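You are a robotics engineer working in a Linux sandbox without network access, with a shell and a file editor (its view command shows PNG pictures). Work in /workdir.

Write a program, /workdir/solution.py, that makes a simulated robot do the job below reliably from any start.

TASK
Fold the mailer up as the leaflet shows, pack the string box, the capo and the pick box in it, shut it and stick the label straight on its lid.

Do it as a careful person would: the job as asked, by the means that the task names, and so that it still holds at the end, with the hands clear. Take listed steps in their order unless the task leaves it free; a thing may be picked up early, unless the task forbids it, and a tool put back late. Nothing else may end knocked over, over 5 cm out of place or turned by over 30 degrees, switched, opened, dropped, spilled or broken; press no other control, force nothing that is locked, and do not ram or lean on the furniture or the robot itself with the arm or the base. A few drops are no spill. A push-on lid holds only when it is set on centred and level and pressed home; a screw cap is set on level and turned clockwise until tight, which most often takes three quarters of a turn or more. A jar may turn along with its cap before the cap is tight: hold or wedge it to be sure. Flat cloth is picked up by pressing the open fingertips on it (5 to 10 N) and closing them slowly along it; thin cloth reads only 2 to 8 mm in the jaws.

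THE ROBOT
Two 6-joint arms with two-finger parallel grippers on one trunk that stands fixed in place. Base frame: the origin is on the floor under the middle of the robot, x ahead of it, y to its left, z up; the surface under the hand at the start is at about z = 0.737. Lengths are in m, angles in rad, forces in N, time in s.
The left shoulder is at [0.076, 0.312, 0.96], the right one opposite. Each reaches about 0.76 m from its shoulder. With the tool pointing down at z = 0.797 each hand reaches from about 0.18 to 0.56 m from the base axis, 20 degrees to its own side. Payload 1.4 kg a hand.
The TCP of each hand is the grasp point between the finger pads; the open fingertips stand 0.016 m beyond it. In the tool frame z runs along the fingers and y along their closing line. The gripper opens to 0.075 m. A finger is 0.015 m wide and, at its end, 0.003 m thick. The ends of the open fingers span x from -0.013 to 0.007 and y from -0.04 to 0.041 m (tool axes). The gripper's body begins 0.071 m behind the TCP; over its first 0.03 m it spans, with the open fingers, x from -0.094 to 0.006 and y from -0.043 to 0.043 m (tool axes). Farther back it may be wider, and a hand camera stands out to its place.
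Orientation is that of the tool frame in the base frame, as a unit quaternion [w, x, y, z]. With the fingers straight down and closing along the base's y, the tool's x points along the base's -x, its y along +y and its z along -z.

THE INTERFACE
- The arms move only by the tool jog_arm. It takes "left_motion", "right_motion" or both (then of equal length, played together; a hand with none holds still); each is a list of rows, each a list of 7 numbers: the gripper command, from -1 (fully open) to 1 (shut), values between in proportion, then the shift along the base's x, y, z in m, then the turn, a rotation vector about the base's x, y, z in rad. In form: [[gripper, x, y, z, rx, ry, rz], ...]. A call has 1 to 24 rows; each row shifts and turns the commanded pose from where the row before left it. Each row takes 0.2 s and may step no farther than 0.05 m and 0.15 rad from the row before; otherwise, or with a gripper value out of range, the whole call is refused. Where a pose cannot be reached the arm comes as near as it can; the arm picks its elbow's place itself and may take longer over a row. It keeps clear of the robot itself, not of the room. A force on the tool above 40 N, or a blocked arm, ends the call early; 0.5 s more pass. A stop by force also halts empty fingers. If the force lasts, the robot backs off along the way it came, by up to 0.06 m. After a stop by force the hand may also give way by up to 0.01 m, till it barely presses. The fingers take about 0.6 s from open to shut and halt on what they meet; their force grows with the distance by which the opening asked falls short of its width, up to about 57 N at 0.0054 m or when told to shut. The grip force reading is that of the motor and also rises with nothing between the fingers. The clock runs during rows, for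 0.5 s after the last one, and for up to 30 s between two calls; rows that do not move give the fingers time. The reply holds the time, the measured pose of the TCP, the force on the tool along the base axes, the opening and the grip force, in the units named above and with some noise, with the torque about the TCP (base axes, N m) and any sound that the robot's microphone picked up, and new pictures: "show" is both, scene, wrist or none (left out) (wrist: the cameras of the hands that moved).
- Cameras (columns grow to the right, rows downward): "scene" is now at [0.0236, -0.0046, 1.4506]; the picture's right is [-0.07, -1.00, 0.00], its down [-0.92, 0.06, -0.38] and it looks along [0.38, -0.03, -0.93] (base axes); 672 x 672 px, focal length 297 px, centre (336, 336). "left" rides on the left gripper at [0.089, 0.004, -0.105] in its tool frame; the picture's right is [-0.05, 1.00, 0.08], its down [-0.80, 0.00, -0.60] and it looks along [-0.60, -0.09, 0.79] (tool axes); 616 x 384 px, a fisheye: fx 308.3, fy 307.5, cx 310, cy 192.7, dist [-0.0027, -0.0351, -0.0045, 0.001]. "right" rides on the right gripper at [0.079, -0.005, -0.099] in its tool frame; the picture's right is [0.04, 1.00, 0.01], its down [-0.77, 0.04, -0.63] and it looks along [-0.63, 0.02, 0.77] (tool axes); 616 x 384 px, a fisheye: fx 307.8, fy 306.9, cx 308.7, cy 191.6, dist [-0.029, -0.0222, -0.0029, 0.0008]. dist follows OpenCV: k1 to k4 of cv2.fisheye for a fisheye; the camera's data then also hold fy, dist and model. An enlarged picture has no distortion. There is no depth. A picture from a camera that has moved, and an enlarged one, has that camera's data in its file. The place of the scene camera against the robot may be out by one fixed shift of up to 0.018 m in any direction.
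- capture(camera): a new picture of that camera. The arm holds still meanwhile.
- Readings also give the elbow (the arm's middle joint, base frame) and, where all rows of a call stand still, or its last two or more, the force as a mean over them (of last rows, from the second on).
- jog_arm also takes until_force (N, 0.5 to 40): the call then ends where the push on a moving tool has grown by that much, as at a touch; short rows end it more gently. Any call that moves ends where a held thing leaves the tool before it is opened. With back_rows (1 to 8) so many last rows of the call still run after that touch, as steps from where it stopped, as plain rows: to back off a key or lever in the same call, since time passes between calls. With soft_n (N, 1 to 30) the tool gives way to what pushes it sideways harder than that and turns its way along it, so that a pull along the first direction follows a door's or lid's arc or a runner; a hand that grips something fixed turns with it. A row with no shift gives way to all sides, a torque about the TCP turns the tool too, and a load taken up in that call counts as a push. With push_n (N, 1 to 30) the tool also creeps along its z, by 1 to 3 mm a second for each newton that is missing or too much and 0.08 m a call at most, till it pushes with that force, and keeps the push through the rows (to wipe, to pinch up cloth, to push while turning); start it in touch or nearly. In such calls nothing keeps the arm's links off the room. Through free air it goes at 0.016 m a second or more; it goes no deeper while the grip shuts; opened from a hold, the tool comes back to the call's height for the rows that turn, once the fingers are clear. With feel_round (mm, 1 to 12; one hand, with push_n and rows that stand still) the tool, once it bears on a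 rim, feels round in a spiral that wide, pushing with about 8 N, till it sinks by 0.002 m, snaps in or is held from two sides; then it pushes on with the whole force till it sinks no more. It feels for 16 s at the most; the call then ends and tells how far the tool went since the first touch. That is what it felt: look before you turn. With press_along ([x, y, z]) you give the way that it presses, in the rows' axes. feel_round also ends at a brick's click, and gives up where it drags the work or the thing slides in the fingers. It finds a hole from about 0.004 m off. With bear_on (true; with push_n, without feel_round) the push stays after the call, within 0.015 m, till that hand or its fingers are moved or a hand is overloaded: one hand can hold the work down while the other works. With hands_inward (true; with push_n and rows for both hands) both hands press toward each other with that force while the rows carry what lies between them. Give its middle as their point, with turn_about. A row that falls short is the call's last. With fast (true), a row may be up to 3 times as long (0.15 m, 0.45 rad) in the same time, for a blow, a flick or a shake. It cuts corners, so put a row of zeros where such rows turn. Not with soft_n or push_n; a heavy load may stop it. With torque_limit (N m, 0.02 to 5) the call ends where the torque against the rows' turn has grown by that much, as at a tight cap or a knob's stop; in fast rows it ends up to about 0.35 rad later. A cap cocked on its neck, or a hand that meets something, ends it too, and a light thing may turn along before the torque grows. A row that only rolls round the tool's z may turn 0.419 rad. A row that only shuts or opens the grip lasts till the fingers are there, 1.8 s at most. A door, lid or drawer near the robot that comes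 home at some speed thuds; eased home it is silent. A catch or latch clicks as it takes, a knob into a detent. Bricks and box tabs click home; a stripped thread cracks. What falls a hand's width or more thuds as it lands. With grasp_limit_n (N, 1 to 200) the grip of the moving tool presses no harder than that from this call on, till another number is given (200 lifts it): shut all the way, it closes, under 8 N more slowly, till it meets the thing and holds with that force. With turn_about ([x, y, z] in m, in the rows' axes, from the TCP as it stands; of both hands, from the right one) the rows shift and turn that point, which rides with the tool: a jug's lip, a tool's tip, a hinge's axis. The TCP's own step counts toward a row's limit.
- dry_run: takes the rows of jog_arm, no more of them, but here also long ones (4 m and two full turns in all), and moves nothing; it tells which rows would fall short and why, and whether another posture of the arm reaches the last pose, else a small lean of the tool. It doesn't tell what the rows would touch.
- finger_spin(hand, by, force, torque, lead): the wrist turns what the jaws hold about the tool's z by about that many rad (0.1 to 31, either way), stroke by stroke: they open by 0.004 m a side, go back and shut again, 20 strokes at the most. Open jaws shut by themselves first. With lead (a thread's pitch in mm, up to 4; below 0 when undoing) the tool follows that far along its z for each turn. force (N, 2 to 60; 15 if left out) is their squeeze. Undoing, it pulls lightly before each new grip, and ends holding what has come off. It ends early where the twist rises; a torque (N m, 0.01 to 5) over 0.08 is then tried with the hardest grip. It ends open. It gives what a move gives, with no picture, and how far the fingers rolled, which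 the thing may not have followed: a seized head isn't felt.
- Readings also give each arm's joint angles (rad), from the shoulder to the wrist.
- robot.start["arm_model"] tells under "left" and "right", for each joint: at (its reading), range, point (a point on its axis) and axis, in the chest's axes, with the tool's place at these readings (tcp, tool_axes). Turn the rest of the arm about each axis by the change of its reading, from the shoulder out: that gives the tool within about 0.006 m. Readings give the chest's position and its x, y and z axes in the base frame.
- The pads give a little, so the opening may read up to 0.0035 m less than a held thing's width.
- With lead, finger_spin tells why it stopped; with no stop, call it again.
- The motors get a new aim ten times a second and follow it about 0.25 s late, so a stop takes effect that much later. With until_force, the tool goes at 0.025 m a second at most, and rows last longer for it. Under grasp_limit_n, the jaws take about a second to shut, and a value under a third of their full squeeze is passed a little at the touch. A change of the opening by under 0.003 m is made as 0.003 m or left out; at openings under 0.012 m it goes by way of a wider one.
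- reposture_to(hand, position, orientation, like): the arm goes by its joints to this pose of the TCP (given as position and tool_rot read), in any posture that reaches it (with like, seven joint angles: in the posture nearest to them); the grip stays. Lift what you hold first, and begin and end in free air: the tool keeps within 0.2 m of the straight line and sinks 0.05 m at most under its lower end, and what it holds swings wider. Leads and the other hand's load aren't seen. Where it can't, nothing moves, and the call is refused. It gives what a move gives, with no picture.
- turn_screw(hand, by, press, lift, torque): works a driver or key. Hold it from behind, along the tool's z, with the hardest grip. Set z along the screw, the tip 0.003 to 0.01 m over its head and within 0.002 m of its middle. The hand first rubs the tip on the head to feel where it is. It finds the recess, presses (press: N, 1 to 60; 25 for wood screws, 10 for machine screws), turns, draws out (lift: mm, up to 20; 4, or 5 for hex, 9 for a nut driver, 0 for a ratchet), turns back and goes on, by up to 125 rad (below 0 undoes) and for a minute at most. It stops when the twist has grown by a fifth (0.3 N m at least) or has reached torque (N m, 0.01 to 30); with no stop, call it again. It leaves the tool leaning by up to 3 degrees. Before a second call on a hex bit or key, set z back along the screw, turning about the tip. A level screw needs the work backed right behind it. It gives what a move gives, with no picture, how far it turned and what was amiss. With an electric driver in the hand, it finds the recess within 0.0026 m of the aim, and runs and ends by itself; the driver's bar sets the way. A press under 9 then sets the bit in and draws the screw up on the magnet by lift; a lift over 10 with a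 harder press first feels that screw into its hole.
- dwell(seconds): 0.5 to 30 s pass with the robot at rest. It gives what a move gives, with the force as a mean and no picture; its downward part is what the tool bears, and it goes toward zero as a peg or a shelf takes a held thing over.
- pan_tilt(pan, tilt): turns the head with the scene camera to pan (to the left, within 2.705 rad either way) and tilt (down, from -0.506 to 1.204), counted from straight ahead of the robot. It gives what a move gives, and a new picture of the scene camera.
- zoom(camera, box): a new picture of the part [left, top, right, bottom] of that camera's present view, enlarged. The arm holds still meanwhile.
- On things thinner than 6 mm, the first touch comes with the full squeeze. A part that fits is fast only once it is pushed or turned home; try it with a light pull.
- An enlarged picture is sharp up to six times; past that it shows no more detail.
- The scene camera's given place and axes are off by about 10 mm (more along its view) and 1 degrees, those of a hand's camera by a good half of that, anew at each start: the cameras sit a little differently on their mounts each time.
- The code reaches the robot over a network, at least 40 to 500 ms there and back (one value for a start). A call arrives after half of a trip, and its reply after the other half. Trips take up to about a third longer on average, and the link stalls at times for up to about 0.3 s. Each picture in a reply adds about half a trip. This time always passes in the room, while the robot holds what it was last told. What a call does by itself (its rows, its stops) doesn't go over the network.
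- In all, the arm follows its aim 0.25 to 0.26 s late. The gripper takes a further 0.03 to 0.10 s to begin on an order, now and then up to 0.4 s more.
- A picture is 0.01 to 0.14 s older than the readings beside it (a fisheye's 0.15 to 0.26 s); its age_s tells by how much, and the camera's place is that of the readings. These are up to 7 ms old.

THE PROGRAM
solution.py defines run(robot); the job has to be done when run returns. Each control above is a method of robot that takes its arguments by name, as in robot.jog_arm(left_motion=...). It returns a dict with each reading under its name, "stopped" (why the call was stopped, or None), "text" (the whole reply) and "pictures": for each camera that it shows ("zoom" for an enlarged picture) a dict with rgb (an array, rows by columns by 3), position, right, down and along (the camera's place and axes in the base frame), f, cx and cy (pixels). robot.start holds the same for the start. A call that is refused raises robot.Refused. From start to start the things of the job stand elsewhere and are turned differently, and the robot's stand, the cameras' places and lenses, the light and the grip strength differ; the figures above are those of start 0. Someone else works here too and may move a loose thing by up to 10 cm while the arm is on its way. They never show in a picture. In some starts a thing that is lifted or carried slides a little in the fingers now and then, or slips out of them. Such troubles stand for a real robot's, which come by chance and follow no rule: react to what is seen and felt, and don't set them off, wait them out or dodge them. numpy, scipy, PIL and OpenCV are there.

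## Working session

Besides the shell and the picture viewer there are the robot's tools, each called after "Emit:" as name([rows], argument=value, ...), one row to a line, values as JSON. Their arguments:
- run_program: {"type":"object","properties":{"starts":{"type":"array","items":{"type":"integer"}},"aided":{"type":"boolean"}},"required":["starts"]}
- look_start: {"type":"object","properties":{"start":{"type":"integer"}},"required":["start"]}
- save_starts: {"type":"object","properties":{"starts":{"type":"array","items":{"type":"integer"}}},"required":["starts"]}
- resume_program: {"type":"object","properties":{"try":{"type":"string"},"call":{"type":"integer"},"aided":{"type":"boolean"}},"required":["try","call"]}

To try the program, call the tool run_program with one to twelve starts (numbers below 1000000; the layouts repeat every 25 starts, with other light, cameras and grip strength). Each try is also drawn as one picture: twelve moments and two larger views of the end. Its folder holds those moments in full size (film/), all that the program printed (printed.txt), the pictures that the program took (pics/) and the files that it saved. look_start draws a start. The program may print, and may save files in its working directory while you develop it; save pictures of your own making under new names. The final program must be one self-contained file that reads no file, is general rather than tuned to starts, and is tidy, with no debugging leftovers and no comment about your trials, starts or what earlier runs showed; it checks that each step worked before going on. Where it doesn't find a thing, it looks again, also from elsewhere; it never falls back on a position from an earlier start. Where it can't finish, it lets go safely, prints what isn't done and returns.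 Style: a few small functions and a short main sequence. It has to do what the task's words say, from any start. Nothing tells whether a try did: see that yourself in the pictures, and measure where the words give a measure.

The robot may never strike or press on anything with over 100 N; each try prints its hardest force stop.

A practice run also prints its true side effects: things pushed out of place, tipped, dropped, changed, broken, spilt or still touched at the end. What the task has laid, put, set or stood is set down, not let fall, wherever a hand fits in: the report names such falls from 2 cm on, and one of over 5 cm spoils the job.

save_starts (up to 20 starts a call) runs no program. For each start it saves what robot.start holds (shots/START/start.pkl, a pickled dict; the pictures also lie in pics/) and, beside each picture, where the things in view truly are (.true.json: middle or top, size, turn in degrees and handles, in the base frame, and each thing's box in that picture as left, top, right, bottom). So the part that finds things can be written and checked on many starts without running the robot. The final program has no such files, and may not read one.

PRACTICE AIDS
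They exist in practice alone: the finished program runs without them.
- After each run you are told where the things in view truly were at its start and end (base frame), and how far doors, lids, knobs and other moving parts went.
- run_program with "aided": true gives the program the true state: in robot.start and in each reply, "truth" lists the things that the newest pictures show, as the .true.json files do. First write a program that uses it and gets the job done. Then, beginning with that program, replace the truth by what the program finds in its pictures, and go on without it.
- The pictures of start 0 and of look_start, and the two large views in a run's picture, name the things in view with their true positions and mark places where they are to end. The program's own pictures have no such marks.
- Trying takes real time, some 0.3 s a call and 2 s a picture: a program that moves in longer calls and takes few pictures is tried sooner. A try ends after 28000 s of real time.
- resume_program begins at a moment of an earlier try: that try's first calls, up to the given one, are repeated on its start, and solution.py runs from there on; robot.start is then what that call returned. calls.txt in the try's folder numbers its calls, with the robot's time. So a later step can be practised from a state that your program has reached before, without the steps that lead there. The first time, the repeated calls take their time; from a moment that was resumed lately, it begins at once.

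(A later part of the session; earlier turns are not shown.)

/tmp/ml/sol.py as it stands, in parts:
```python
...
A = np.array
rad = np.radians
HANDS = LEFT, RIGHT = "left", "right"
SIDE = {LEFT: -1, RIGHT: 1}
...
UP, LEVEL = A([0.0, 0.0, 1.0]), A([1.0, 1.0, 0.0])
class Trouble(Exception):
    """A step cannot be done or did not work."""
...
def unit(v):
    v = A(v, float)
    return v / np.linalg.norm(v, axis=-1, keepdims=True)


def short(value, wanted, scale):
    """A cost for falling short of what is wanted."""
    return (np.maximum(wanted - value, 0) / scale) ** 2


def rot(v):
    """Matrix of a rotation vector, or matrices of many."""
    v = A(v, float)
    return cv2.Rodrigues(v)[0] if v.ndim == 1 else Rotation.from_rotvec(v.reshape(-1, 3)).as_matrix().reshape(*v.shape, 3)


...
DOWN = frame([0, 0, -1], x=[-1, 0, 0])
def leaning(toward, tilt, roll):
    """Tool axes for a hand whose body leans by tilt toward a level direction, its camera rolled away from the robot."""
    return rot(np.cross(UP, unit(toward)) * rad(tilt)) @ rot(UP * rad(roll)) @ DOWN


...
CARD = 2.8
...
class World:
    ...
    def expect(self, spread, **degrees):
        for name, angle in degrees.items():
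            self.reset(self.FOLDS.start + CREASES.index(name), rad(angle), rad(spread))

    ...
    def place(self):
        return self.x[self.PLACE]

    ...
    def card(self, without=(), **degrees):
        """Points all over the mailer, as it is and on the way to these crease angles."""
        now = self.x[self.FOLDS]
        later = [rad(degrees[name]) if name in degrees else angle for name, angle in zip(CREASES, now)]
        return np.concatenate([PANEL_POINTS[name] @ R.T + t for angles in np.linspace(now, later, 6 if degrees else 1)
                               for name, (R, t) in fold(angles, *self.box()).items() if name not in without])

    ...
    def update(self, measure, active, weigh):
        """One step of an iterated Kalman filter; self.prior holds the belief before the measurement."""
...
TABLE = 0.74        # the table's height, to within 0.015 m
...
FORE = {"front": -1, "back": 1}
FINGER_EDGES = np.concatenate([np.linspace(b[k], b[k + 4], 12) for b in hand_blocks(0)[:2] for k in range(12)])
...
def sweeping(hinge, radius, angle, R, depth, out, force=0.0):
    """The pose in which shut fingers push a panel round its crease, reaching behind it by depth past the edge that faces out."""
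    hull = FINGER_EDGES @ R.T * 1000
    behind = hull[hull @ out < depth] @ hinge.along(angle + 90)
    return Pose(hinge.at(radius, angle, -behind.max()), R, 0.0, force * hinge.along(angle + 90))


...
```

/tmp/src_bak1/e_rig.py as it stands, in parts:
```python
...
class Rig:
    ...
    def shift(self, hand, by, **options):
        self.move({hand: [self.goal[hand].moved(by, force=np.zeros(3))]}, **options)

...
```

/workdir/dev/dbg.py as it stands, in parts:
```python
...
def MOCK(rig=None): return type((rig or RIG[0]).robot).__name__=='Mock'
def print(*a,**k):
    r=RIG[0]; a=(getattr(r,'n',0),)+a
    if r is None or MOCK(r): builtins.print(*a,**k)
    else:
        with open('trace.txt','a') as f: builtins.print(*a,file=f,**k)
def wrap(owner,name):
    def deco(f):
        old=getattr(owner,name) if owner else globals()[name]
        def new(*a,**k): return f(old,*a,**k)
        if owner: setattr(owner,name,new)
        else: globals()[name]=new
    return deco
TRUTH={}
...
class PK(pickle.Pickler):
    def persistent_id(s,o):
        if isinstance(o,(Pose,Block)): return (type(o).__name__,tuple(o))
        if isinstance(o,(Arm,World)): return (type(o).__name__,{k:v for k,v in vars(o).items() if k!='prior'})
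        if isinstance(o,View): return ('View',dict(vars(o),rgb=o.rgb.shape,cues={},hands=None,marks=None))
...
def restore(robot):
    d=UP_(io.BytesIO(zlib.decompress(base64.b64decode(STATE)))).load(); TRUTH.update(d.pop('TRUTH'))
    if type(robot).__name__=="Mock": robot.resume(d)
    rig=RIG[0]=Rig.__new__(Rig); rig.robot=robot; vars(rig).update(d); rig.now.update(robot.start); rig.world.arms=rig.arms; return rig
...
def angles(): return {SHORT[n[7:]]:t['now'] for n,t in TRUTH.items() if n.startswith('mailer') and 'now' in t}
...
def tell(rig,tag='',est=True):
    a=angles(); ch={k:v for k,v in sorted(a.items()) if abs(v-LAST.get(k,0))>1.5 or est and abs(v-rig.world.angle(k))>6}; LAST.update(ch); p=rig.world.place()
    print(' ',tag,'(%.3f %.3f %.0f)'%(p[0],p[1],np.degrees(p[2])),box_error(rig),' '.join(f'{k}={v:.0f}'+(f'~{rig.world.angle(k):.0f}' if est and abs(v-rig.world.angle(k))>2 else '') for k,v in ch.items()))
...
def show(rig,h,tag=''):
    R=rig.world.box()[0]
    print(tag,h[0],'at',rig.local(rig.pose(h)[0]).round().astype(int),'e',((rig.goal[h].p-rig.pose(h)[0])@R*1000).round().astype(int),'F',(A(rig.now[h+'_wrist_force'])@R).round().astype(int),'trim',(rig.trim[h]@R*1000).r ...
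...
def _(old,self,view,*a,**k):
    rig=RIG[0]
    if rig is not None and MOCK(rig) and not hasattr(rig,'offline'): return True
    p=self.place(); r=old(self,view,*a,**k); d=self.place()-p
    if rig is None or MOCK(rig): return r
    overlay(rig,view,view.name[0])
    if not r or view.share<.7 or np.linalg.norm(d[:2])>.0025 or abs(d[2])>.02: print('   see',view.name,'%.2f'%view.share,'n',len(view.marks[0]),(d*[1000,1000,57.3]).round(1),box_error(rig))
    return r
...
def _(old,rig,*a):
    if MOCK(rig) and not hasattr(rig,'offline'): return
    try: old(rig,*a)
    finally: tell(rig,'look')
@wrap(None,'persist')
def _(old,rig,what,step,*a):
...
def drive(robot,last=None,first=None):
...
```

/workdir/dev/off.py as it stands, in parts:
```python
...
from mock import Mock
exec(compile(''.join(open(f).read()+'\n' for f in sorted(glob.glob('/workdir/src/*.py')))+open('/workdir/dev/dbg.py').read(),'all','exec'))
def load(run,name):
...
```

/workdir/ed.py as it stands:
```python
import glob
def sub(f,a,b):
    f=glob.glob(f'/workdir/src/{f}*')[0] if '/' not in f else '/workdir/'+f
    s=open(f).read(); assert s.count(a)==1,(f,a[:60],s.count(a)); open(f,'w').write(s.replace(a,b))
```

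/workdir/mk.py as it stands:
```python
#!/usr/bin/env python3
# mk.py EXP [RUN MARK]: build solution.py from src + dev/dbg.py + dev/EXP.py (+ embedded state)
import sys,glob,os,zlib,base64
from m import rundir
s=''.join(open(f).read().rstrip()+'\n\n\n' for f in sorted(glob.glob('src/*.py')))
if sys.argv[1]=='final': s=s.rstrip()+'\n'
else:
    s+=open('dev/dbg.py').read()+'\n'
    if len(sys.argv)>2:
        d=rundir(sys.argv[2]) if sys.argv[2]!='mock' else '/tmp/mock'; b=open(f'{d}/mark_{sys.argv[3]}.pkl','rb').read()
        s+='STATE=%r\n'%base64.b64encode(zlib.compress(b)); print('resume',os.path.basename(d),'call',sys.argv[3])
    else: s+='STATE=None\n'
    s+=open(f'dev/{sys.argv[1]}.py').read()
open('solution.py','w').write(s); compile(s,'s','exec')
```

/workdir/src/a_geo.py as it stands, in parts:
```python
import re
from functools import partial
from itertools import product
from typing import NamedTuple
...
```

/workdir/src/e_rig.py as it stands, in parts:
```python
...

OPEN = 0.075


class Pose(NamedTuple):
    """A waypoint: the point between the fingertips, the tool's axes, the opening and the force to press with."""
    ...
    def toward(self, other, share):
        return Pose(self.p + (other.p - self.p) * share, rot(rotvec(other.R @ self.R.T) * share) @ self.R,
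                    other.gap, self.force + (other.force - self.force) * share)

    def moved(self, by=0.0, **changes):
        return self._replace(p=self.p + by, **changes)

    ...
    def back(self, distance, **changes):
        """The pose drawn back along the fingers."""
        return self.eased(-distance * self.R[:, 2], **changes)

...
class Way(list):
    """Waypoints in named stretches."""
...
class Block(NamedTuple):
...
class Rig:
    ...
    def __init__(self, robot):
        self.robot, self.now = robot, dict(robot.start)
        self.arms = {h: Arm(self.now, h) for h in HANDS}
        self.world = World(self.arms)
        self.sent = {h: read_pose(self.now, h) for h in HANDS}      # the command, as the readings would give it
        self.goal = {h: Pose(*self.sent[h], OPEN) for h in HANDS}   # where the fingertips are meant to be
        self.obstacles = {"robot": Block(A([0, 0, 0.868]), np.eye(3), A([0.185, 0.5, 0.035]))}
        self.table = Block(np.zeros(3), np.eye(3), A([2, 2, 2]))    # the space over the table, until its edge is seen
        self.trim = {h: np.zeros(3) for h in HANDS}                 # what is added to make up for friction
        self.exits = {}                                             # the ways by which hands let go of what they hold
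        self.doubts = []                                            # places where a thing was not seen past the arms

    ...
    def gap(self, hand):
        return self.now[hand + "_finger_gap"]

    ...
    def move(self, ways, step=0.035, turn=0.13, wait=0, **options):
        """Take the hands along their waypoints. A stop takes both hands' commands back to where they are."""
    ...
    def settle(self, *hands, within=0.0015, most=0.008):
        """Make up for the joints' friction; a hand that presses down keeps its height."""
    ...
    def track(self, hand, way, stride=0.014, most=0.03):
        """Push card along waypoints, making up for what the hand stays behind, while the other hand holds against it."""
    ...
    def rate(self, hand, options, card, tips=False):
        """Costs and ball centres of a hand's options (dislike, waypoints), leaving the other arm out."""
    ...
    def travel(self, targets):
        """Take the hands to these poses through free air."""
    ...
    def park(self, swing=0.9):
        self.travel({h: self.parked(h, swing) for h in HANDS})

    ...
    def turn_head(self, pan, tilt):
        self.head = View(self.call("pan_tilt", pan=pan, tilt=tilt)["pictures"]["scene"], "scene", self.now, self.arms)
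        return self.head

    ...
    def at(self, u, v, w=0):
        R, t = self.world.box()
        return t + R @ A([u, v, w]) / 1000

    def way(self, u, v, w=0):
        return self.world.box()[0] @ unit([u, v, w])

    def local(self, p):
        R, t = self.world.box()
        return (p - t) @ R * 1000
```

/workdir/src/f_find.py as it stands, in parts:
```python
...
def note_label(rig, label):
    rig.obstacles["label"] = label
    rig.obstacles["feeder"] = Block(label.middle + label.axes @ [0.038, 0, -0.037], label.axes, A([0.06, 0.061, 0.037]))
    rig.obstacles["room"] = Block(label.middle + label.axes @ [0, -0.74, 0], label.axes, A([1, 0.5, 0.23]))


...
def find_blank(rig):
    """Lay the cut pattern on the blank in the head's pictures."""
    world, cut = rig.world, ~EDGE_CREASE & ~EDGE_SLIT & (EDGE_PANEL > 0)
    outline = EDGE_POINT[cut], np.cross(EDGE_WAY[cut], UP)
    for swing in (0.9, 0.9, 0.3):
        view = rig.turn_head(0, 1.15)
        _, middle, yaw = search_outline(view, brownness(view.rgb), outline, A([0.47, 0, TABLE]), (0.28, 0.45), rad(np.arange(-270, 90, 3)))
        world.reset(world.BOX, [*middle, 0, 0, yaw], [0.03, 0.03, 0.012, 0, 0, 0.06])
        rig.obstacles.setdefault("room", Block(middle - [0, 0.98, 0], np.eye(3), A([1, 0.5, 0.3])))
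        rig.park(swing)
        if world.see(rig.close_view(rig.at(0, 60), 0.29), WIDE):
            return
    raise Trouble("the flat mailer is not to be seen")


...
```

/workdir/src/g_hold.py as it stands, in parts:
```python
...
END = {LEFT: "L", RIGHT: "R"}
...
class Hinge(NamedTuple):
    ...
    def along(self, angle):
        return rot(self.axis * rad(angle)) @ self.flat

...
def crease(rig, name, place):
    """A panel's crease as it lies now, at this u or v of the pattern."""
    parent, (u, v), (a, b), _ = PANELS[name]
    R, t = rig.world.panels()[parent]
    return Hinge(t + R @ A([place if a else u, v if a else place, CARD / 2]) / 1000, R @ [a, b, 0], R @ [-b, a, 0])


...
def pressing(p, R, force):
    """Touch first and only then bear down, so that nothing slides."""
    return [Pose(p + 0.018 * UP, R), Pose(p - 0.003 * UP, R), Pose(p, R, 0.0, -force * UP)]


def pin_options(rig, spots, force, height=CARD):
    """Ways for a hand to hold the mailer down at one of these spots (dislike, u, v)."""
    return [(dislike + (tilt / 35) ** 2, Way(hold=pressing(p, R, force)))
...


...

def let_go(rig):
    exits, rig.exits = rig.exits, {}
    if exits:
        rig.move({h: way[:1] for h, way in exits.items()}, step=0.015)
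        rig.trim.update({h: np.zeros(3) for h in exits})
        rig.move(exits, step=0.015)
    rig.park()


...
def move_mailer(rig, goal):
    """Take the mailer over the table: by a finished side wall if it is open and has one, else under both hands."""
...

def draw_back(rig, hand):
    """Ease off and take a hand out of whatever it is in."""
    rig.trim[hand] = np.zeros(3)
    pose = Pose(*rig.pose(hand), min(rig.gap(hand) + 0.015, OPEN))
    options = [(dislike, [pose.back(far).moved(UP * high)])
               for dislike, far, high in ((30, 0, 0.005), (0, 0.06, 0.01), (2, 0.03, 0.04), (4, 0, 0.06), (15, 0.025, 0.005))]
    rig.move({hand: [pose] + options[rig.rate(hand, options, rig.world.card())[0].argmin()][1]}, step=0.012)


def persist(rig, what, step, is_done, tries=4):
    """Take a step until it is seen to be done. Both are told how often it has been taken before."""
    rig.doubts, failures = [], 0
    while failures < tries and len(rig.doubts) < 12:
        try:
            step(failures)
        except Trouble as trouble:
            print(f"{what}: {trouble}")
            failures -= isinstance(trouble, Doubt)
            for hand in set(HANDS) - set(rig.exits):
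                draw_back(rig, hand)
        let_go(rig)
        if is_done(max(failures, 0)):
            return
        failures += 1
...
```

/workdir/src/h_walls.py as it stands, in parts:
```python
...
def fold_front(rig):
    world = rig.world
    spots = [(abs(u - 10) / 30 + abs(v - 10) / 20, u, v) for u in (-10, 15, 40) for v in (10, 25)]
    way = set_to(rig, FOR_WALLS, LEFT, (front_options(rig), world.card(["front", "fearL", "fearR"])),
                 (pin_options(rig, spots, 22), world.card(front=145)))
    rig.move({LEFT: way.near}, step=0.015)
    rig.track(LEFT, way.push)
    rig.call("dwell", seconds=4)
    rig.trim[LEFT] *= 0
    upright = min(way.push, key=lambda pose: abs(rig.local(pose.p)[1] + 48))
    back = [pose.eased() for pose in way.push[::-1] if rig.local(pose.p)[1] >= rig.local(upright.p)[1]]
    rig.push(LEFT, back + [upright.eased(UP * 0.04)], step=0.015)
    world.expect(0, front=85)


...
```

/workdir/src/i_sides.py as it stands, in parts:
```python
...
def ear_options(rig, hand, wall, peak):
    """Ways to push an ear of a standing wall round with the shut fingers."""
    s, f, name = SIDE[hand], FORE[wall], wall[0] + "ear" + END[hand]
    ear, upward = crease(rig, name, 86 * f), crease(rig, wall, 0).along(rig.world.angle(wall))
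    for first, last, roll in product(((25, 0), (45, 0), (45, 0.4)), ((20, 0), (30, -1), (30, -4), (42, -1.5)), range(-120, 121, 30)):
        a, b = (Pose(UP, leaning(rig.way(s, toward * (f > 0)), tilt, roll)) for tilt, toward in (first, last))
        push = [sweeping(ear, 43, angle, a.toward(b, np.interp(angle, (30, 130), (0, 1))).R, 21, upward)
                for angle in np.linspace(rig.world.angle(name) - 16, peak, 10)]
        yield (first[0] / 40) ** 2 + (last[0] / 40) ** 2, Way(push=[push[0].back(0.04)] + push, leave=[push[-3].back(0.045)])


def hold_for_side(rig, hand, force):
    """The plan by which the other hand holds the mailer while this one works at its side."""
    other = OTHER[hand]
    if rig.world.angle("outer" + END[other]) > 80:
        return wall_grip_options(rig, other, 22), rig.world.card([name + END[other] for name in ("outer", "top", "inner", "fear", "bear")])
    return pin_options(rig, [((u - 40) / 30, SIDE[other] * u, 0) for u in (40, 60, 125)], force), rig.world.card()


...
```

```bash
cd /workdir; python3 - <<'E'
from ed import sub
sub('f_','''    rig.obstacles["room"] = Block(label.middle + label.axes @ [0, -0.74, 0], label.axes, A([1, 0.5, 0.23]))
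''','''    free = max(0.24, (label.middle - TRUNK_CORNER) @ label.axes[:, 1])
    rig.obstacles["room"] = Block(label.middle - label.axes @ [0, free + 0.5, 0], label.axes, A([1, 0.5, 0.23]))
''')
sub('f_','''    for swing in (0.9, 0.9, 0.3):
        view = rig.turn_head(0, 1.15)
''','''    rig.park(0.3)
    for swing in (0.9, 0.9, 0.3):
        view = rig.turn_head(0, 1.15)
''')
sub('f_','''Block(middle - [0, 0.98, 0], np.eye(3), A([1, 0.5, 0.3]))''','''Block(A([0, min(middle[1], 0) - 0.97, TABLE]), np.eye(3), A([1, 0.5, 0.3]))''')
sub('e_','''OPEN = 0.075
''','''OPEN = 0.075
TRUNK_CORNER = A([0.185, -0.5, 0.868])
''')
sub('e_','''Block(A([0, 0, 0.868]), np.eye(3), A([0.185, 0.5, 0.035]))''','''Block(TRUNK_CORNER * UP, np.eye(3), np.abs([*TRUNK_CORNER[:2], 0.035]))''')
sub('i_','''    """Ways to push an ear of a standing wall round with the shut fingers."""
    s, f, name = SIDE[hand], FORE[wall], wall[0] + "ear" + END[hand]
    ear, upward = crease(rig, name, 86 * f), crease(rig, wall, 0).along(rig.world.angle(wall))
    for first, last, roll in product(((25, 0), (45, 0), (45, 0.4)), ((20, 0), (30, -1), (30, -4), (42, -1.5)), range(-120, 121, 30)):
        a, b = (Pose(UP, leaning(rig.way(s, toward * (f > 0)), tilt, roll)) for tilt, toward in (first, last))
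        push = [sweeping(ear, 43, angle, a.toward(b, np.interp(angle, (30, 130), (0, 1))).R, 21, upward)
                for angle in np.linspace(rig.world.angle(name) - 16, peak, 10)]
        yield (first[0] / 40) ** 2 + (last[0] / 40) ** 2, Way(push=[push[0].back(0.04)] + push, leave=[push[-3].back(0.045)])
''','''    """Ways to push an ear of a standing wall round with the shut fingertips, low down so that the wall is not bent back."""
    s, f, name = SIDE[hand], FORE[wall], wall[0] + "ear" + END[hand]
    ear, upward = crease(rig, name, 72 * f), crease(rig, wall, 0).along(rig.world.angle(wall))
    for first, last, roll in product(((25, 0), (45, 0), (45, 0.4)), ((20, -0.8), (30, -1), (32, -4), (42, -1.5)), range(-120, 121, 30)):
        a, b = (Pose(UP, leaning(rig.way(s, toward * f), tilt, roll)) for tilt, toward in (first, last))
        push = [sweeping(ear, 43, angle, a.toward(b, np.interp(angle, (30, 130), (0, 1))).R, 35, upward)
                for angle in np.linspace(rig.world.angle(name) - 16, peak, 10)]
        overhang = (FINGER_EDGES @ b.R.T @ (ear.along(peak + 90) + upward / 12)).max()
        yield (first[0] / 40) ** 2 + (last[0] / 40) ** 2 + short(-overhang, -0.009, 0.003), Way(
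            push=[push[0].back(0.055)] + push, leave=[push[-3].moved(UP * 0.005), push[-3].back(0.06)])
''')
sub('i_','''force), rig.world.card()
''','''force), rig.world.card(lid=rig.world.angle("lid") + 12)
''')
sub('h_','(pin_options(rig, spots, 22), world.card(front=145))','(pin_options(rig, spots, 18), world.card(front=145))')
sub('g_','''def let_go(rig):
    exits, rig.exits = rig.exits, {}
    if exits:
        rig.move({h: way[:1] for h, way in exits.items()}, step=0.015)
        rig.trim.update({h: np.zeros(3) for h in exits})
        rig.move(exits, step=0.015)
    rig.park()
''','''def draw_back(rig, hand):
    """Ease off and take a hand out of whatever it is in."""
    rig.trim[hand] = np.zeros(3)
    pose = Pose(*rig.pose(hand), min(rig.gap(hand) + 0.015, OPEN))
    options = [(dislike, [pose.back(far).moved(UP * high)])
               for dislike, far, high in ((30, 0, 0.005), (0, 0.06, 0.01), (2, 0.03, 0.04), (4, 0, 0.06), (15, 0.025, 0.005))]
    with suppress(Trouble):
        rig.move({hand: [pose] + options[rig.rate(hand, options, rig.world.card())[0].argmin()][1]}, step=0.012)


def let_go(rig):
    for _ in range(3):
        exits, rig.exits = rig.exits, {}
        with suppress(Trouble):
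            if exits:
                rig.move({h: way[:1] for h, way in exits.items()}, step=0.015)
                rig.trim.update({h: np.zeros(3) for h in exits})
                rig.move(exits, step=0.015)
            return rig.park()
        for hand in HANDS:
            draw_back(rig, hand)
    raise Trouble("the arms do not get clear")
''')
sub('g_','''def draw_back(rig, hand):
    """Ease off and take a hand out of whatever it is in."""
    rig.trim[hand] = np.zeros(3)
    pose = Pose(*rig.pose(hand), min(rig.gap(hand) + 0.015, OPEN))
    options = [(dislike, [pose.back(far).moved(UP * high)])
               for dislike, far, high in ((30, 0, 0.005), (0, 0.06, 0.01), (2, 0.03, 0.04), (4, 0, 0.06), (15, 0.025, 0.005))]
    rig.move({hand: [pose] + options[rig.rate(hand, options, rig.world.card())[0].argmin()][1]}, step=0.012)


def persist''','''def persist''')
sub('a_','''import re
''','''import re
from contextlib import suppress
''')
# debugging: dataset, cheating, peaks, forces
sub('dev/dbg.py','''    p=self.place(); r=old(self,view,*a,**k); d=self.place()-p
''','''    p=self.place(); x0=self.x.copy(),self.P.copy(); r=old(self,view,*a,**k); d=self.place()-p
    if rig is not None and not MOCK(rig) and not LOOKING and rig.stage!='finding the things': record(rig,view.name,x0,None)
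''')
sub('dev/dbg.py','''    try: old(rig,*a)
    finally: tell(rig,'look')
''','''    x0=rig.world.x.copy(),rig.world.P.copy(); LOOKING.append(rig.n+1)
    try: old(rig,*a)
    except Trouble:
        if not CHEAT: raise
        print('  LOOK FAILED')
    finally:
        n=LOOKING.pop(); tell(rig,'look')
        if not MOCK(rig): record(rig,'zoom',x0,[{k:list(v) for k,v in c.items()} for c in a],n)
    if CHEAT and TRUTH:
        w=rig.world; m=TRUTH['mailer']; w.expect(0,**angles()); w.x[w.PLACE]=[*m['centre'][:2],w.place()[2]+(rad(m['yaw'])-w.place()[2]+np.pi)%(2*np.pi)-np.pi]
LOOKING=[]; CHEAT=False
def record(rig,name,x0,searches,n=None):
    with open('data.pkl','ab') as f: pickle.dump(dict(n=n or rig.n,name=name,x=x0[0],P=x0[1],searches=searches,stage=rig.stage,now={k:v for k,v in rig.now.items() if k not in('pictures','truth','text')},angles=angles(),box=TRUTH.get('mailer'),after=rig.world.x.copy()),f)
FMAX={h:0 for h in HANDS}
@wrap(Rig,'move')
def _(old,self,ways,*a,**k):
    old(self,ways,*a,**k)
    for h in HANDS: FMAX[h]=max(FMAX[h],np.linalg.norm(self.now[h+'_wrist_force']))
    if k.get('wait',0)>=10 and not MOCK(self) and TRUTH: tell(self,' peak',False)
@wrap(None,'let_go')
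def _(old,rig):
    if not MOCK(rig) and TRUTH: tell(rig,' done F%.0f/%.0f'%tuple(FMAX.values()),False)
    FMAX.update({h:0 for h in HANDS}); old(rig)
''')
open('dev/cheat.py','w').write('''CHEAT=True
def run(robot): drive(robot)
''')
open('dev/sl.py','w').write('''
@wrap(Rig,'move')
def _(old,self,ways,*a,**k):
    old(self,ways,*a,**k)
    if not MOCK(self) and min(self.local(self.goal[h].p)[2] for h in HANDS)<30:
        m=TRUTH['mailer']; print('   box',m['centre'],m['yaw'])
        for h in HANDS:
            show(self,h,'   on card %s'%((self.pose(h)[0]-m['centre'])@rot(UP*rad(m['yaw']))*1000).round())
def run(robot):
    rig=restore(robot)
    for g in ([.422,-.037,rad(-58)],[.43,-.04,rad(-75)]): move_mailer(rig,A(g))
''')
E
S=0 ./mo sl 098_start0 77
```

```text
resume 098_start0 call 77
77   MOVE to (0.422 -0.037 -58) crowd [0.1 0.  0.  0.  0. ]
77   best 4 l[-40 150  21] t0@-180 c@93 | r[ 70 -88  21] t0@-180 c@-87
88   MOVE to (0.430 -0.040 -75) crowd [0.  0.  0.  0.3 0.4]
88   best 4 l[-125    0   21] t0@-180 c@-62 | r[125   0  21] t0@-180 c@178
mock calls 20 t 35.0
```

Emit:
resume_program(try="098_start0", call=77, aided=true)

```text
start 0: the program ran to its end; ended at 158 s after 29 calls; force stops 0; side effects: none; picture: runs/099_start0/film.png
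truly, at the start (base frame, m): mailer middle [0.401, -0.107, 0.739], turned -34.0 degrees; string box middle [0.373, 0.289, 0.752], turned -86.0 degrees; mailer inside top [0.403, -0.104, 0.74], turned -34.0 degrees; capo middle [0.459, 0.3, 0.753], turned -82.0 degrees; pick box middle [0.559, 0.306, 0.753], turned -177.0 degrees; label middle [0.484, -0.361, 0.812], turned -83.0 degrees; mailer left front ear middle [0.251, -0.112, 0.739], turned to -0.0 degrees (shut 90.0, open 0.0); mailer left outer wall middle [0.296, -0.037, 0.739], turned to 0.0 degrees (shut 90.0, open 0.0); mailer left wall top middle [0.27, -0.02, 0.739], turned to 0.0 degrees (shut 90.0, open 0.0); mailer left inner wall middle [0.245, -0.003, 0.739], turned to 0.0 degrees (shut 90.0, open 0.0); mailer front wall middle [0.352, -0.181, 0.739], turned to 0.0 degrees (shut 90.0, open 0.0); mailer left back ear middle [0.348, 0.034, 0.739], turned to 0.0 degrees (shut 90.0, open 0.0); mailer back wall middle [0.45, -0.033, 0.739], turned to -0.0 degrees (shut 90.0, open 0.0); mailer left lid wing middle [0.41, 0.101, 0.739], turned to 0.0 degrees (shut 90.0, open 0.0); mailer right front ear middle [0.454, -0.248, 0.739], turned to -0.0 degrees (shut 90.0, open 0.0); black player clock key middle [0.105, 0.75, 0.788], slid to -0.0 (shut 0.0, open 0.003)
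truly, at the end (base frame, m): mailer middle [0.409, -0.05, 0.739], turned -59.0 degrees; string box middle [0.373, 0.289, 0.752], turned -86.0 degrees; mailer inside top [0.413, -0.048, 0.74], turned -59.0 degrees; capo middle [0.459, 0.3, 0.753], turned -82.0 degrees; pick box middle [0.559, 0.306, 0.753], turned -177.0 degrees; label middle [0.484, -0.361, 0.812], turned -83.0 degrees; empty can middle [0.146, -0.712, 0.953], turned -176.0 degrees; empty can middle [0.061, -0.719, 0.953], turned -176.0 degrees; black player clock key middle [0.105, 0.75, 0.788], slid to -0.0 (shut 0.0, open 0.003); clock reset key middle [0.047, 0.74, 0.785], slid to -0.0 (shut 0.0, open 0.003); chess clock middle [0.047, 0.74, 0.752], turned -171.0 degrees; white player clock key middle [-0.011, 0.731, 0.788], slid to -0.0 (shut 0.0, open 0.003); spares tray middle [0.459, 0.3, 0.742], turned -82.0 degrees; label feeder middle [0.522, -0.356, 0.775], turned -83.0 degrees; mailer right front ear middle [0.396, -0.2, 0.739], turned to 0.0 degrees (shut 90.0, open 0.0); mailer left inner wall middle [0.314, 0.111, 0.739], turned to 0.0 degrees (shut 90.0, open 0.0)
truly, parts that move: mailer left front ear turns from 90 (shut) to 0 (open) degrees: -0 at the start, -0 to -0 on the way, 0 at the end; mailer left outer wall turns from 90 (shut) to 0 (open) degrees: 0 at the start, 0 to 0 on the way, -0 at the end; mailer left wall top turns from 90 (shut) to 0 (open) degrees: 0 at the start, 0 to 0.1 on the way, 0.1 at the end; mailer left inner wall turns from 90 (shut) to 0 (open) degrees: 0 at the start, 0 to 0 on the way, 0 at the end; mailer front wall turns from 90 (shut) to 0 (open) degrees: 0 at the start, 0 to 0 on the way, 0 at the end; mailer left back ear turns from 90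 (shut) to 0 (open) degrees: 0 at the start, 0 to 0.1 on the way, 0.1 at the end; mailer back wall turns from 90 (shut) to 0 (open) degrees: -0 at the start, -0 to -0 on the way, 0 at the end; mailer left lid wing turns from 90 (shut) to 0 (open) degrees: 0 at the start, 0 to 0 on the way, 0 at the end
```

```bash
cd /workdir; cat $(ls -dt runs/*|head -1)/trace.txt
```

```text
77   MOVE to (0.422 -0.037 -58) crowd [0.1 0.  0.  0.  0. ]
77   best 4 l[-40 150  21] t0@-180 c@93 | r[ 70 -88  21] t0@-180 c@-87
79    box [0.401, -0.107, 0.739] -34.0
79    on card [-40. 151.  21.] l at [-39 150  22] e [-1  0 -2] F [0 0 0] trim [0 0 0] gap 0.0
79    on card [ 72. -88.  21.] r at [ 71 -89  22] e [-1  1 -2] F [-2  0  0] trim [0 0 0] gap 0.0
81    box [0.401, -0.107, 0.739] -34.0
81    on card [-40. 150.  21.] l at [-39 150  23] e [-1  0 -2] F [0 0 0] trim [0 0 0] gap 0.0
81    on card [ 72. -88.  21.] r at [ 70 -90  23] e [-1  1 -2] F [0 0 0] trim [0 0 0] gap 0.0
82    box [0.401, -0.107, 0.739] -34.0
82    on card [-43. 151.  17.] l at [-42 150  19] e [2 0 2] F [ 0 -1  0] trim [-1  0 -2] gap 0.0
82    on card [ 72. -87.  20.] r at [ 70 -89  21] e [0 1 0] F [0 0 1] trim [-1  1 -2] gap 0.0
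83    box [0.401, -0.107, 0.739] -34.0
83    on card [-41. 150.  20.] l at [-40 150  21] e [0 0 0] F [-1  0  1] trim [0 0 0] gap 0.0
83    on card [ 72. -87.  20.] r at [ 70 -89  21] e [-1  1  0] F [ 0 -1  0] trim [-1  1 -2] gap 0.0
84    box [0.401, -0.107, 0.739] -34.0
84    on card [-39. 150.   1.] l at [-38 150   2] e [-2  0 -2] F [0 1 0] trim [0 0 0] gap 0.0
84    on card [ 73. -85.   1.] r at [ 71 -87   2] e [-2 -2 -2] F [-1 -1  2] trim [-1  1 -2] gap 0.0
85    box [0.401, -0.107, 0.739] -34.0
85    on card [-40. 150.   0.] l at [-39 149   2] e [-1  1  1] F [ 2 -1  5] trim [0 0 0] gap 0.0
85    on card [ 72. -85.   0.] r at [ 70 -86   2] e [-1 -2  1] F [-1  1  4] trim [-1  1 -2] gap 0.0
86    box [0.411, -0.059, 0.739] -46.0
86    on card [-18. 179.   3.] l at [  3 223   5] e [ 2 -1 -2] F [ 0 -1  5] trim [0 0 0] gap 0.0
86    on card [ 42. -76.   0.] r at [  6 -38   1] e [ 0 -2  1] F [ 2 -3  5] trim [-1  1 -2] gap 0.0
86    done F6/6 (0.422 -0.037 -58) err [ 11  22 -12] 
87    box [0.411, -0.059, 0.739] -46.0
87    on card [-16. 176.   4.] l at [-40 148   5] e [ 0  2 -5] F [2 1 2] trim [0 0 0] gap 0.0
87    on card [ 43. -76.   1.] r at [ 71 -87   2] e [-1 -1 -2] F [0 0 1] trim [-1  1 -2] gap 0.0
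88    box [0.411, -0.059, 0.739] -46.0
88    on card [-18. 177.  14.] l at [-42 148  15] e [2 2 6] F [-1  0  0] trim [0 0 0] gap 0.0
88    on card [ 44. -79.  18.] r at [ 72 -89  19] e [-2  1  1] F [ 0  1 -1] trim [0 0 0] gap 0.0
91    see scene 0.93 n 317 [-3.8 -3.9  5. ] err [1 0 0]
91   look (0.412 -0.059 -46) err [1 0 0] 
91   MOVE to (0.430 -0.040 -75) crowd [0.  0.  0.  0.  0.4]
91   best 5 l[-125    0   21] t0@-180 c@106 | r[125   0  21] t0@-180 c@-74
93    box [0.411, -0.059, 0.739] -46.0
93    on card [-124.    2.   20.] l at [-125    2   22] e [ 0 -2 -1] F [0 0 1] trim [0 0 0] gap 0.0
93    on card [128.   3.  22.] r at [127   1  23] e [-2 -1 -3] F [0 0 0] trim [0 0 0] gap 0.0
95    box [0.411, -0.059, 0.739] -46.0
95    on card [-124.    2.   21.] l at [-125    2   22] e [ 0 -2 -1] F [ 0  0 -1] trim [0 0 0] gap 0.0
95    on card [128.   3.  22.] r at [127   1  23] e [-2 -1 -3] F [0 0 1] trim [0 0 0] gap 0.0
96    box [0.411, -0.059, 0.739] -46.0
96    on card [-124.    2.   21.] l at [-125    2   22] e [ 0 -2 -1] F [1 0 0] trim [0 0 0] gap 0.0
96    on card [126.   1.  18.] r at [125  -1  20] e [-1  1  1] F [0 1 0] trim [-2 -1 -3] gap 0.0
97    box [0.411, -0.059, 0.739] -46.0
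97    on card [-124.    1.   20.] l at [-125    1   21] e [ 0 -1  0] F [-1  0  0] trim [ 0 -2 -1] gap 0.0
97    on card [126.   1.  18.] r at [125  -1  19] e [-1  1  1] F [0 1 0] trim [-2 -1 -3] gap 0.0
98    box [0.411, -0.059, 0.739] -46.0
98    on card [-122.   -0.    1.] l at [-123    0    3] e [-2  0 -3] F [ 0 -1  4] trim [ 0 -2 -1] gap 0.0
98    on card [126.   2.   1.] r at [125   0   2] e [-1  0 -2] F [0 0 2] trim [-2 -1 -3] gap 0.0
99    box [0.411, -0.059, 0.739] -46.0
99    on card [-122.    1.    1.] l at [-123    1    2] e [-2 -1  1] F [2 0 5] trim [ 0 -2 -1] gap 0.0
99    on card [126.   2.  -0.] r at [125   0   1] e [0 0 2] F [-1  1  4] trim [-2 -1 -3] gap 0.0
100    box [0.409, -0.051, 0.739] -59.0
100    on card [-116.   55.    1.] l at [-108   84    2] e [-2  4  1] F [ 0 -3  6] trim [ 0 -2 -1] gap 0.0
100    on card [122.  -8.   0.] r at [108 -33   1] e [-1 -2  2] F [0 3 7] trim [-2 -1 -3] gap 0.0
101    box [0.409, -0.051, 0.739] -59.0
101    on card [-116.   56.    1.] l at [-108   85    2] e [-2  3  1] F [ 1 -4  5] trim [-2  2 -1] gap 0.0
101    on card [121.  -8.  -0.] r at [108 -33   1] e [ 0 -2  2] F [0 3 7] trim [-2 -1 -3] gap 0.0
101    done F7/8 (0.430 -0.040 -75) err [ 21  11 -16] 
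102    box [0.409, -0.05, 0.739] -59.0
102    on card [-115.   55.    1.] l at [-122   -2    2] e [-3  2 -3] F [ 0 -2  3] trim [-2  1 -1] gap 0.0
102    on card [123.  -7.   1.] r at [124   4   2] e [ 1 -4 -2] F [0 0 2] trim [-1 -2 -3] gap 0.0
103    box [0.409, -0.05, 0.739] -59.0
103    on card [-118.   54.   15.] l at [-124   -3   16] e [-1  3  4] F [ 0 -1  0] trim [0 0 0] gap 0.0
103    on card [124. -14.  17.] r at [127  -2  18] e [-2  2  2] F [0 1 0] trim [0 0 0] gap 0.0
106    see scene 0.76 n 317 [  3.6 -27.9   8.1] err [1 0 0]
106   look (0.410 -0.050 -59) err [1 0 0] 
```

```bash
cd /workdir; cat > dev/sl.py <<'E'
def run(robot):
    rig=restore(robot); h=RIGHT
    def on():
        m=TRUTH['mailer']; return (rig.pose(h)[0]-m['centre'])@rot(UP*rad(m['yaw']))*1000
    tests=[('base',DOWN,0,5,.012),('slow',DOWN,0,5,.003),('hard',DOWN,0,14,.012),('light',DOWN,0,2.5,.012),('open',DOWN,.04,5,.012),
           ('pad20',rot([rad(20),0,0])@DOWN,.0,5,.012),('back20',rot([rad(20),0,0])@DOWN,.04,5,.012),('pitch',rot([0,rad(-25),0])@DOWN,0,5,.012),('pitch-',rot([0,rad(15),0])@DOWN,0,5,.012),('fast',DOWN,0,5,.025)]
    for k,(name,R,gap,F,step) in enumerate(tests):
        m=TRUTH['mailer']; p=A(m['centre'])*LEVEL+rot(UP*rad(m['yaw']))@[0,.04,0]+rig.at(0,0,CARD)*UP+UP*abs(R[2,1])*gap/2
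        w=[q.moved(gap=gap) for q in pressing(p,R,F)]; d=A([0,.05*(-1)**k,0])
        if k==0: rig.travel({h:w[0]})
        rig.move({h:w},step=.012); a=on()
        rig.move({h:[w[-1].moved(d,force=-F*UP+unit(d)*F*.45)]},step=step); b=on()
        print(name,'slip',b-a,'F',A(rig.now[h+'_wrist_force']))
        rig.move({h:[q.moved(d) for q in w[1::-1]]},step=.012)
E
S=0 ./mo sl 098_start0 77 | tail -2
```

```text
101 pitch slip [ 28.  -41.5   0. ] F [ 0.4 -0.6 -0.5]
ERROR Trouble('the right hand cannot reach [0.423, -0.024, 0.741]') [('run', 2148), ('new', 1955), ('_', 2083), ('move', 747), ('rows', 735), ('command_for', 717)]
```

Emit:
resume_program(try="098_start0", call=77, aided=true)

```text
start 0: the program crashed; ended at 159 s after 27 calls; force stops 0; side effects: pa mailer back is still touched; picture: runs/100_start0/film.png
truly, at the start (base frame, m): mailer middle [0.401, -0.107, 0.739], turned -34.0 degrees; string box middle [0.373, 0.289, 0.752], turned -86.0 degrees; mailer inside top [0.403, -0.104, 0.74], turned -34.0 degrees; capo middle [0.459, 0.3, 0.753], turned -82.0 degrees; pick box middle [0.559, 0.306, 0.753], turned -177.0 degrees; label middle [0.484, -0.361, 0.812], turned -83.0 degrees; mailer left front ear middle [0.251, -0.112, 0.739], turned to -0.0 degrees (shut 90.0, open 0.0); mailer left outer wall middle [0.296, -0.037, 0.739], turned to 0.0 degrees (shut 90.0, open 0.0); mailer left wall top middle [0.27, -0.02, 0.739], turned to 0.0 degrees (shut 90.0, open 0.0); mailer left inner wall middle [0.245, -0.003, 0.739], turned to 0.0 degrees (shut 90.0, open 0.0); mailer front wall middle [0.352, -0.181, 0.739], turned to 0.0 degrees (shut 90.0, open 0.0); mailer left back ear middle [0.348, 0.034, 0.739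], turned to 0.0 degrees (shut 90.0, open 0.0); mailer back wall middle [0.45, -0.033, 0.739], turned to -0.0 degrees (shut 90.0, open 0.0); mailer left lid wing middle [0.41, 0.101, 0.739], turned to 0.0 degrees (shut 90.0, open 0.0); mailer right front ear middle [0.454, -0.248, 0.739], turned to -0.0 degrees (shut 90.0, open 0.0); black player clock key middle [0.105, 0.75, 0.788], slid to -0.0 (shut 0.0, open 0.003)
truly, at the end (base frame, m): mailer middle [0.398, -0.076, 0.739], turned -33.0 degrees; string box middle [0.373, 0.289, 0.752], turned -86.0 degrees; mailer inside top [0.4, -0.072, 0.74], turned -33.0 degrees; capo middle [0.459, 0.3, 0.753], turned -82.0 degrees; pick box middle [0.559, 0.306, 0.753], turned -177.0 degrees; label middle [0.484, -0.361, 0.812], turned -83.0 degrees; mailer back wall middle [0.446, -0.001, 0.739], turned to 0.0 degrees (shut 90.0, open 0.0); mailer lid middle [0.494, 0.072, 0.739], turned to -0.0 degrees (shut 90.0, open 0.0); mailer left back ear middle [0.343, 0.064, 0.739], turned to 0.0 degrees (shut 90.0, open 0.0); mailer right back ear middle [0.548, -0.068, 0.739], turned to 0.0 degrees (shut 90.0, open 0.0); mailer left outer wall middle [0.292, -0.007, 0.739], turned to 0.0 degrees (shut 90.0, open 0.0); mailer right outer wall middle [0.504, -0.144, 0.739], turned to 0.0 degrees (shut 90.0, open 0.0); mailer front wall middle [0.35, -0.15, 0.739], turned to 0.0 degrees (shut 90.0, open 0.0); mailer left lid wing middle [0.405, 0.132, 0.739], turned to 0.0 degrees (shut 90.0, open 0.0); mailer right lid wing middle [0.585, 0.016, 0.739], turned to 0.0 degrees (shut 90.0, open 0.0); mailer left wall top middle [0.266, 0.009, 0.739], turned to -0.0 degrees (shut 90.0, open 0.0)
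truly, parts that move: mailer left front ear turns from 90 (shut) to 0 (open) degrees: -0 at the start, -0 to -0 on the way, 0 at the end; mailer left outer wall turns from 90 (shut) to 0 (open) degrees: 0 at the start, 0 to 0 on the way, 0 at the end; mailer left wall top turns from 90 (shut) to 0 (open) degrees: 0 at the start, 0 to 0 on the way, -0 at the end; mailer left inner wall turns from 90 (shut) to 0 (open) degrees: 0 at the start, 0 to 0 on the way, 0 at the end; mailer front wall turns from 90 (shut) to 0 (open) degrees: 0 at the start, 0 to 0 on the way, 0 at the end; mailer left back ear turns from 90 (shut) to 0 (open) degrees: 0 at the start, 0 to 0 on the way, 0 at the end; mailer back wall turns from 90 (shut) to 0 (open) degrees: -0 at the start, -0 to -0 on the way, 0 at the end; mailer left lid wing turns from 90 (shut) to 0 (open) degrees: 0 at the start, 0 to 0 on the way, 0 at the end
Traceback (most recent call last):
  File "solution.py", line 2150, in run
    rig.move({h:[q.moved(d) for q in w[1::-1]]},step=.012)
    ~~~~~~~~^^^^^^^^^^^^^^^^^^^^^^^^^^^^^^^^^^^^^^^^^^^^^^
  File "solution.py", line 1955, in new
    def new(*a,**k): return f(old,*a,**k)
                            ~^^^^^^^^^^^^
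  File "solution.py", line 2083, in _
    old(self,ways,*a,**k)
    ~~~^^^^^^^^^^^^^^^^^^
  File "solution.py", line 747, in move
    self.call("jog_arm", **{h + "_motion": self.rows(h, way[:24]) for h, way in steps.items()}, **options)
                                           ~~~~~~~~~^^^^^^^^^^^^^
  File "solution.py", line 735, in rows
    for pose, (p1, R1) in [(pose, self.command_for(hand, pose.moved(self.trim[hand]))) for pose in poses]:
                                  ~~~~~~~~~~~~~~~~^^^^^^^^^^^^^^^^^^^^^^^^^^^^^^^^^^^
  File "solution.py", line 717, in command_for
    raise Trouble(f"the {hand} hand cannot reach {np.round(pose.p, 3).tolist()}")
<run_path>.Trouble: the right hand cannot reach [0.416, -0.02, 0.759]
```

```bash
cd /workdir; cat $(ls -dt runs/*|head -1)/trace.txt
```

```text
80 base slip [-13.6  19.1   0.5] F [-2.1 -2.9  4.7]
83 slow slip [  9.7 -10.1  -0.2] F [1.  1.1 3.4]
86 hard slip [-8.6 11.2  0.6] F [ 0.2 -5.6 11.4]
89 light slip [ 17.3 -24.5  -0.2] F [0.6 0.6 2.6]
92 open slip [-15.4  26.9   0.2] F [-1.3 -1.6  1.9]
95 pad20 slip [ 11.9 -16.5   0.2] F [3.  2.  4.3]
98 back20 slip [-10.6  16.3   0.2] F [-0.8 -2.4  2.7]
101 pitch slip [ 12.3 -15.8  -0.3] F [0.5 2.4 5.8]
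104 pitch- slip [-10.4  27.5   3.6] F [-1.3 -2.3  5.5]
```

```bash
cd /workdir; python3 - <<'E'
from ed import sub
sub('g_','''    """Ways for a hand to press on a level panel on its own side and take that along."""''','''    """Ways for a hand to press on a level panel on its own side and take that along. The fingers creep on card, so they go farther."""''')
sub('g_','''        track = [turn @ spot + shift for turn, shift in motions]
        aside, drag = -SIDE[hand] * (motions[2][0] @ (spot - rig.at(0, 0)))[1], 2.5 * unit(track[-1] - spot + 1e-9) - 5 * UP
''','''        track = A([turn @ spot + shift for turn, shift in motions])
        track += 0.55 * (track - track[2])
        aside, drag = -SIDE[hand] * (motions[2][0] @ (spot - rig.at(0, 0)))[1], 4 * unit(track[-1] - spot + 1e-9) - 10 * UP
''')
sub('g_','''hold=pressing(spot, R, 5), draw''','''hold=pressing(track[0], R, 10), draw''')
sub('g_','''[("lid", 65, 140), ("lid", 65, 210)]''','''[("lid", 55, 152), ("lid", 55, 200)]''')
sub('g_','''    hops = np.ceil(abs(turn) / 0.5)
    if hops < 2:
        return A([*goal[:2], now[2] + turn])
    stops = now + A([(x, y, turn / hops) for x, y in product(np.arange(-0.09, 0.1, 0.01), repeat=2)])
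''','''    hops = np.ceil(np.hypot(turn / 0.55, np.linalg.norm((goal - now) * LEVEL) / 0.1))
    if hops < 2:
        return A([*goal[:2], now[2] + turn])
    stops = now + A([(x, y, turn / hops) for x, y in product(np.arange(-0.07, 0.075, 0.01), repeat=2)])
''')
sub('g_','''    """A place on the way to a goal that takes only a small turn."""''','''    """A place on the way to a goal that takes only a small turn and shift."""''')
sub('g_','''step=0.012, turn=0.08)
    rig.settle(*ways, within=0.004''','''step=0.008, turn=0.08)
    rig.settle(*ways, within=0.004''')
sub('g_','''    for _ in range(10):
        stop =''','''    for _ in range(12):
        stop =''')
E
./mk.py cheat; time ./allmock 0 3; tail -qn2 /tmp/ml/{0,1,2,3}.txt
```

```text
543 END ok t=1014 real 77 cpu 77
mock calls 543 t 1013.8999999999995
554 END ok t=1033 real 71 cpu 70
mock calls 554 t 1032.8
566 END ok t=1039 real 76 cpu 76
mock calls 566 t 1039.0000000000002
529 END ok t=975 real 64 cpu 64
mock calls 529 t 974.9000000000003
real	2m28.046s
user	4m39.982s
sys	0m6.726s
```

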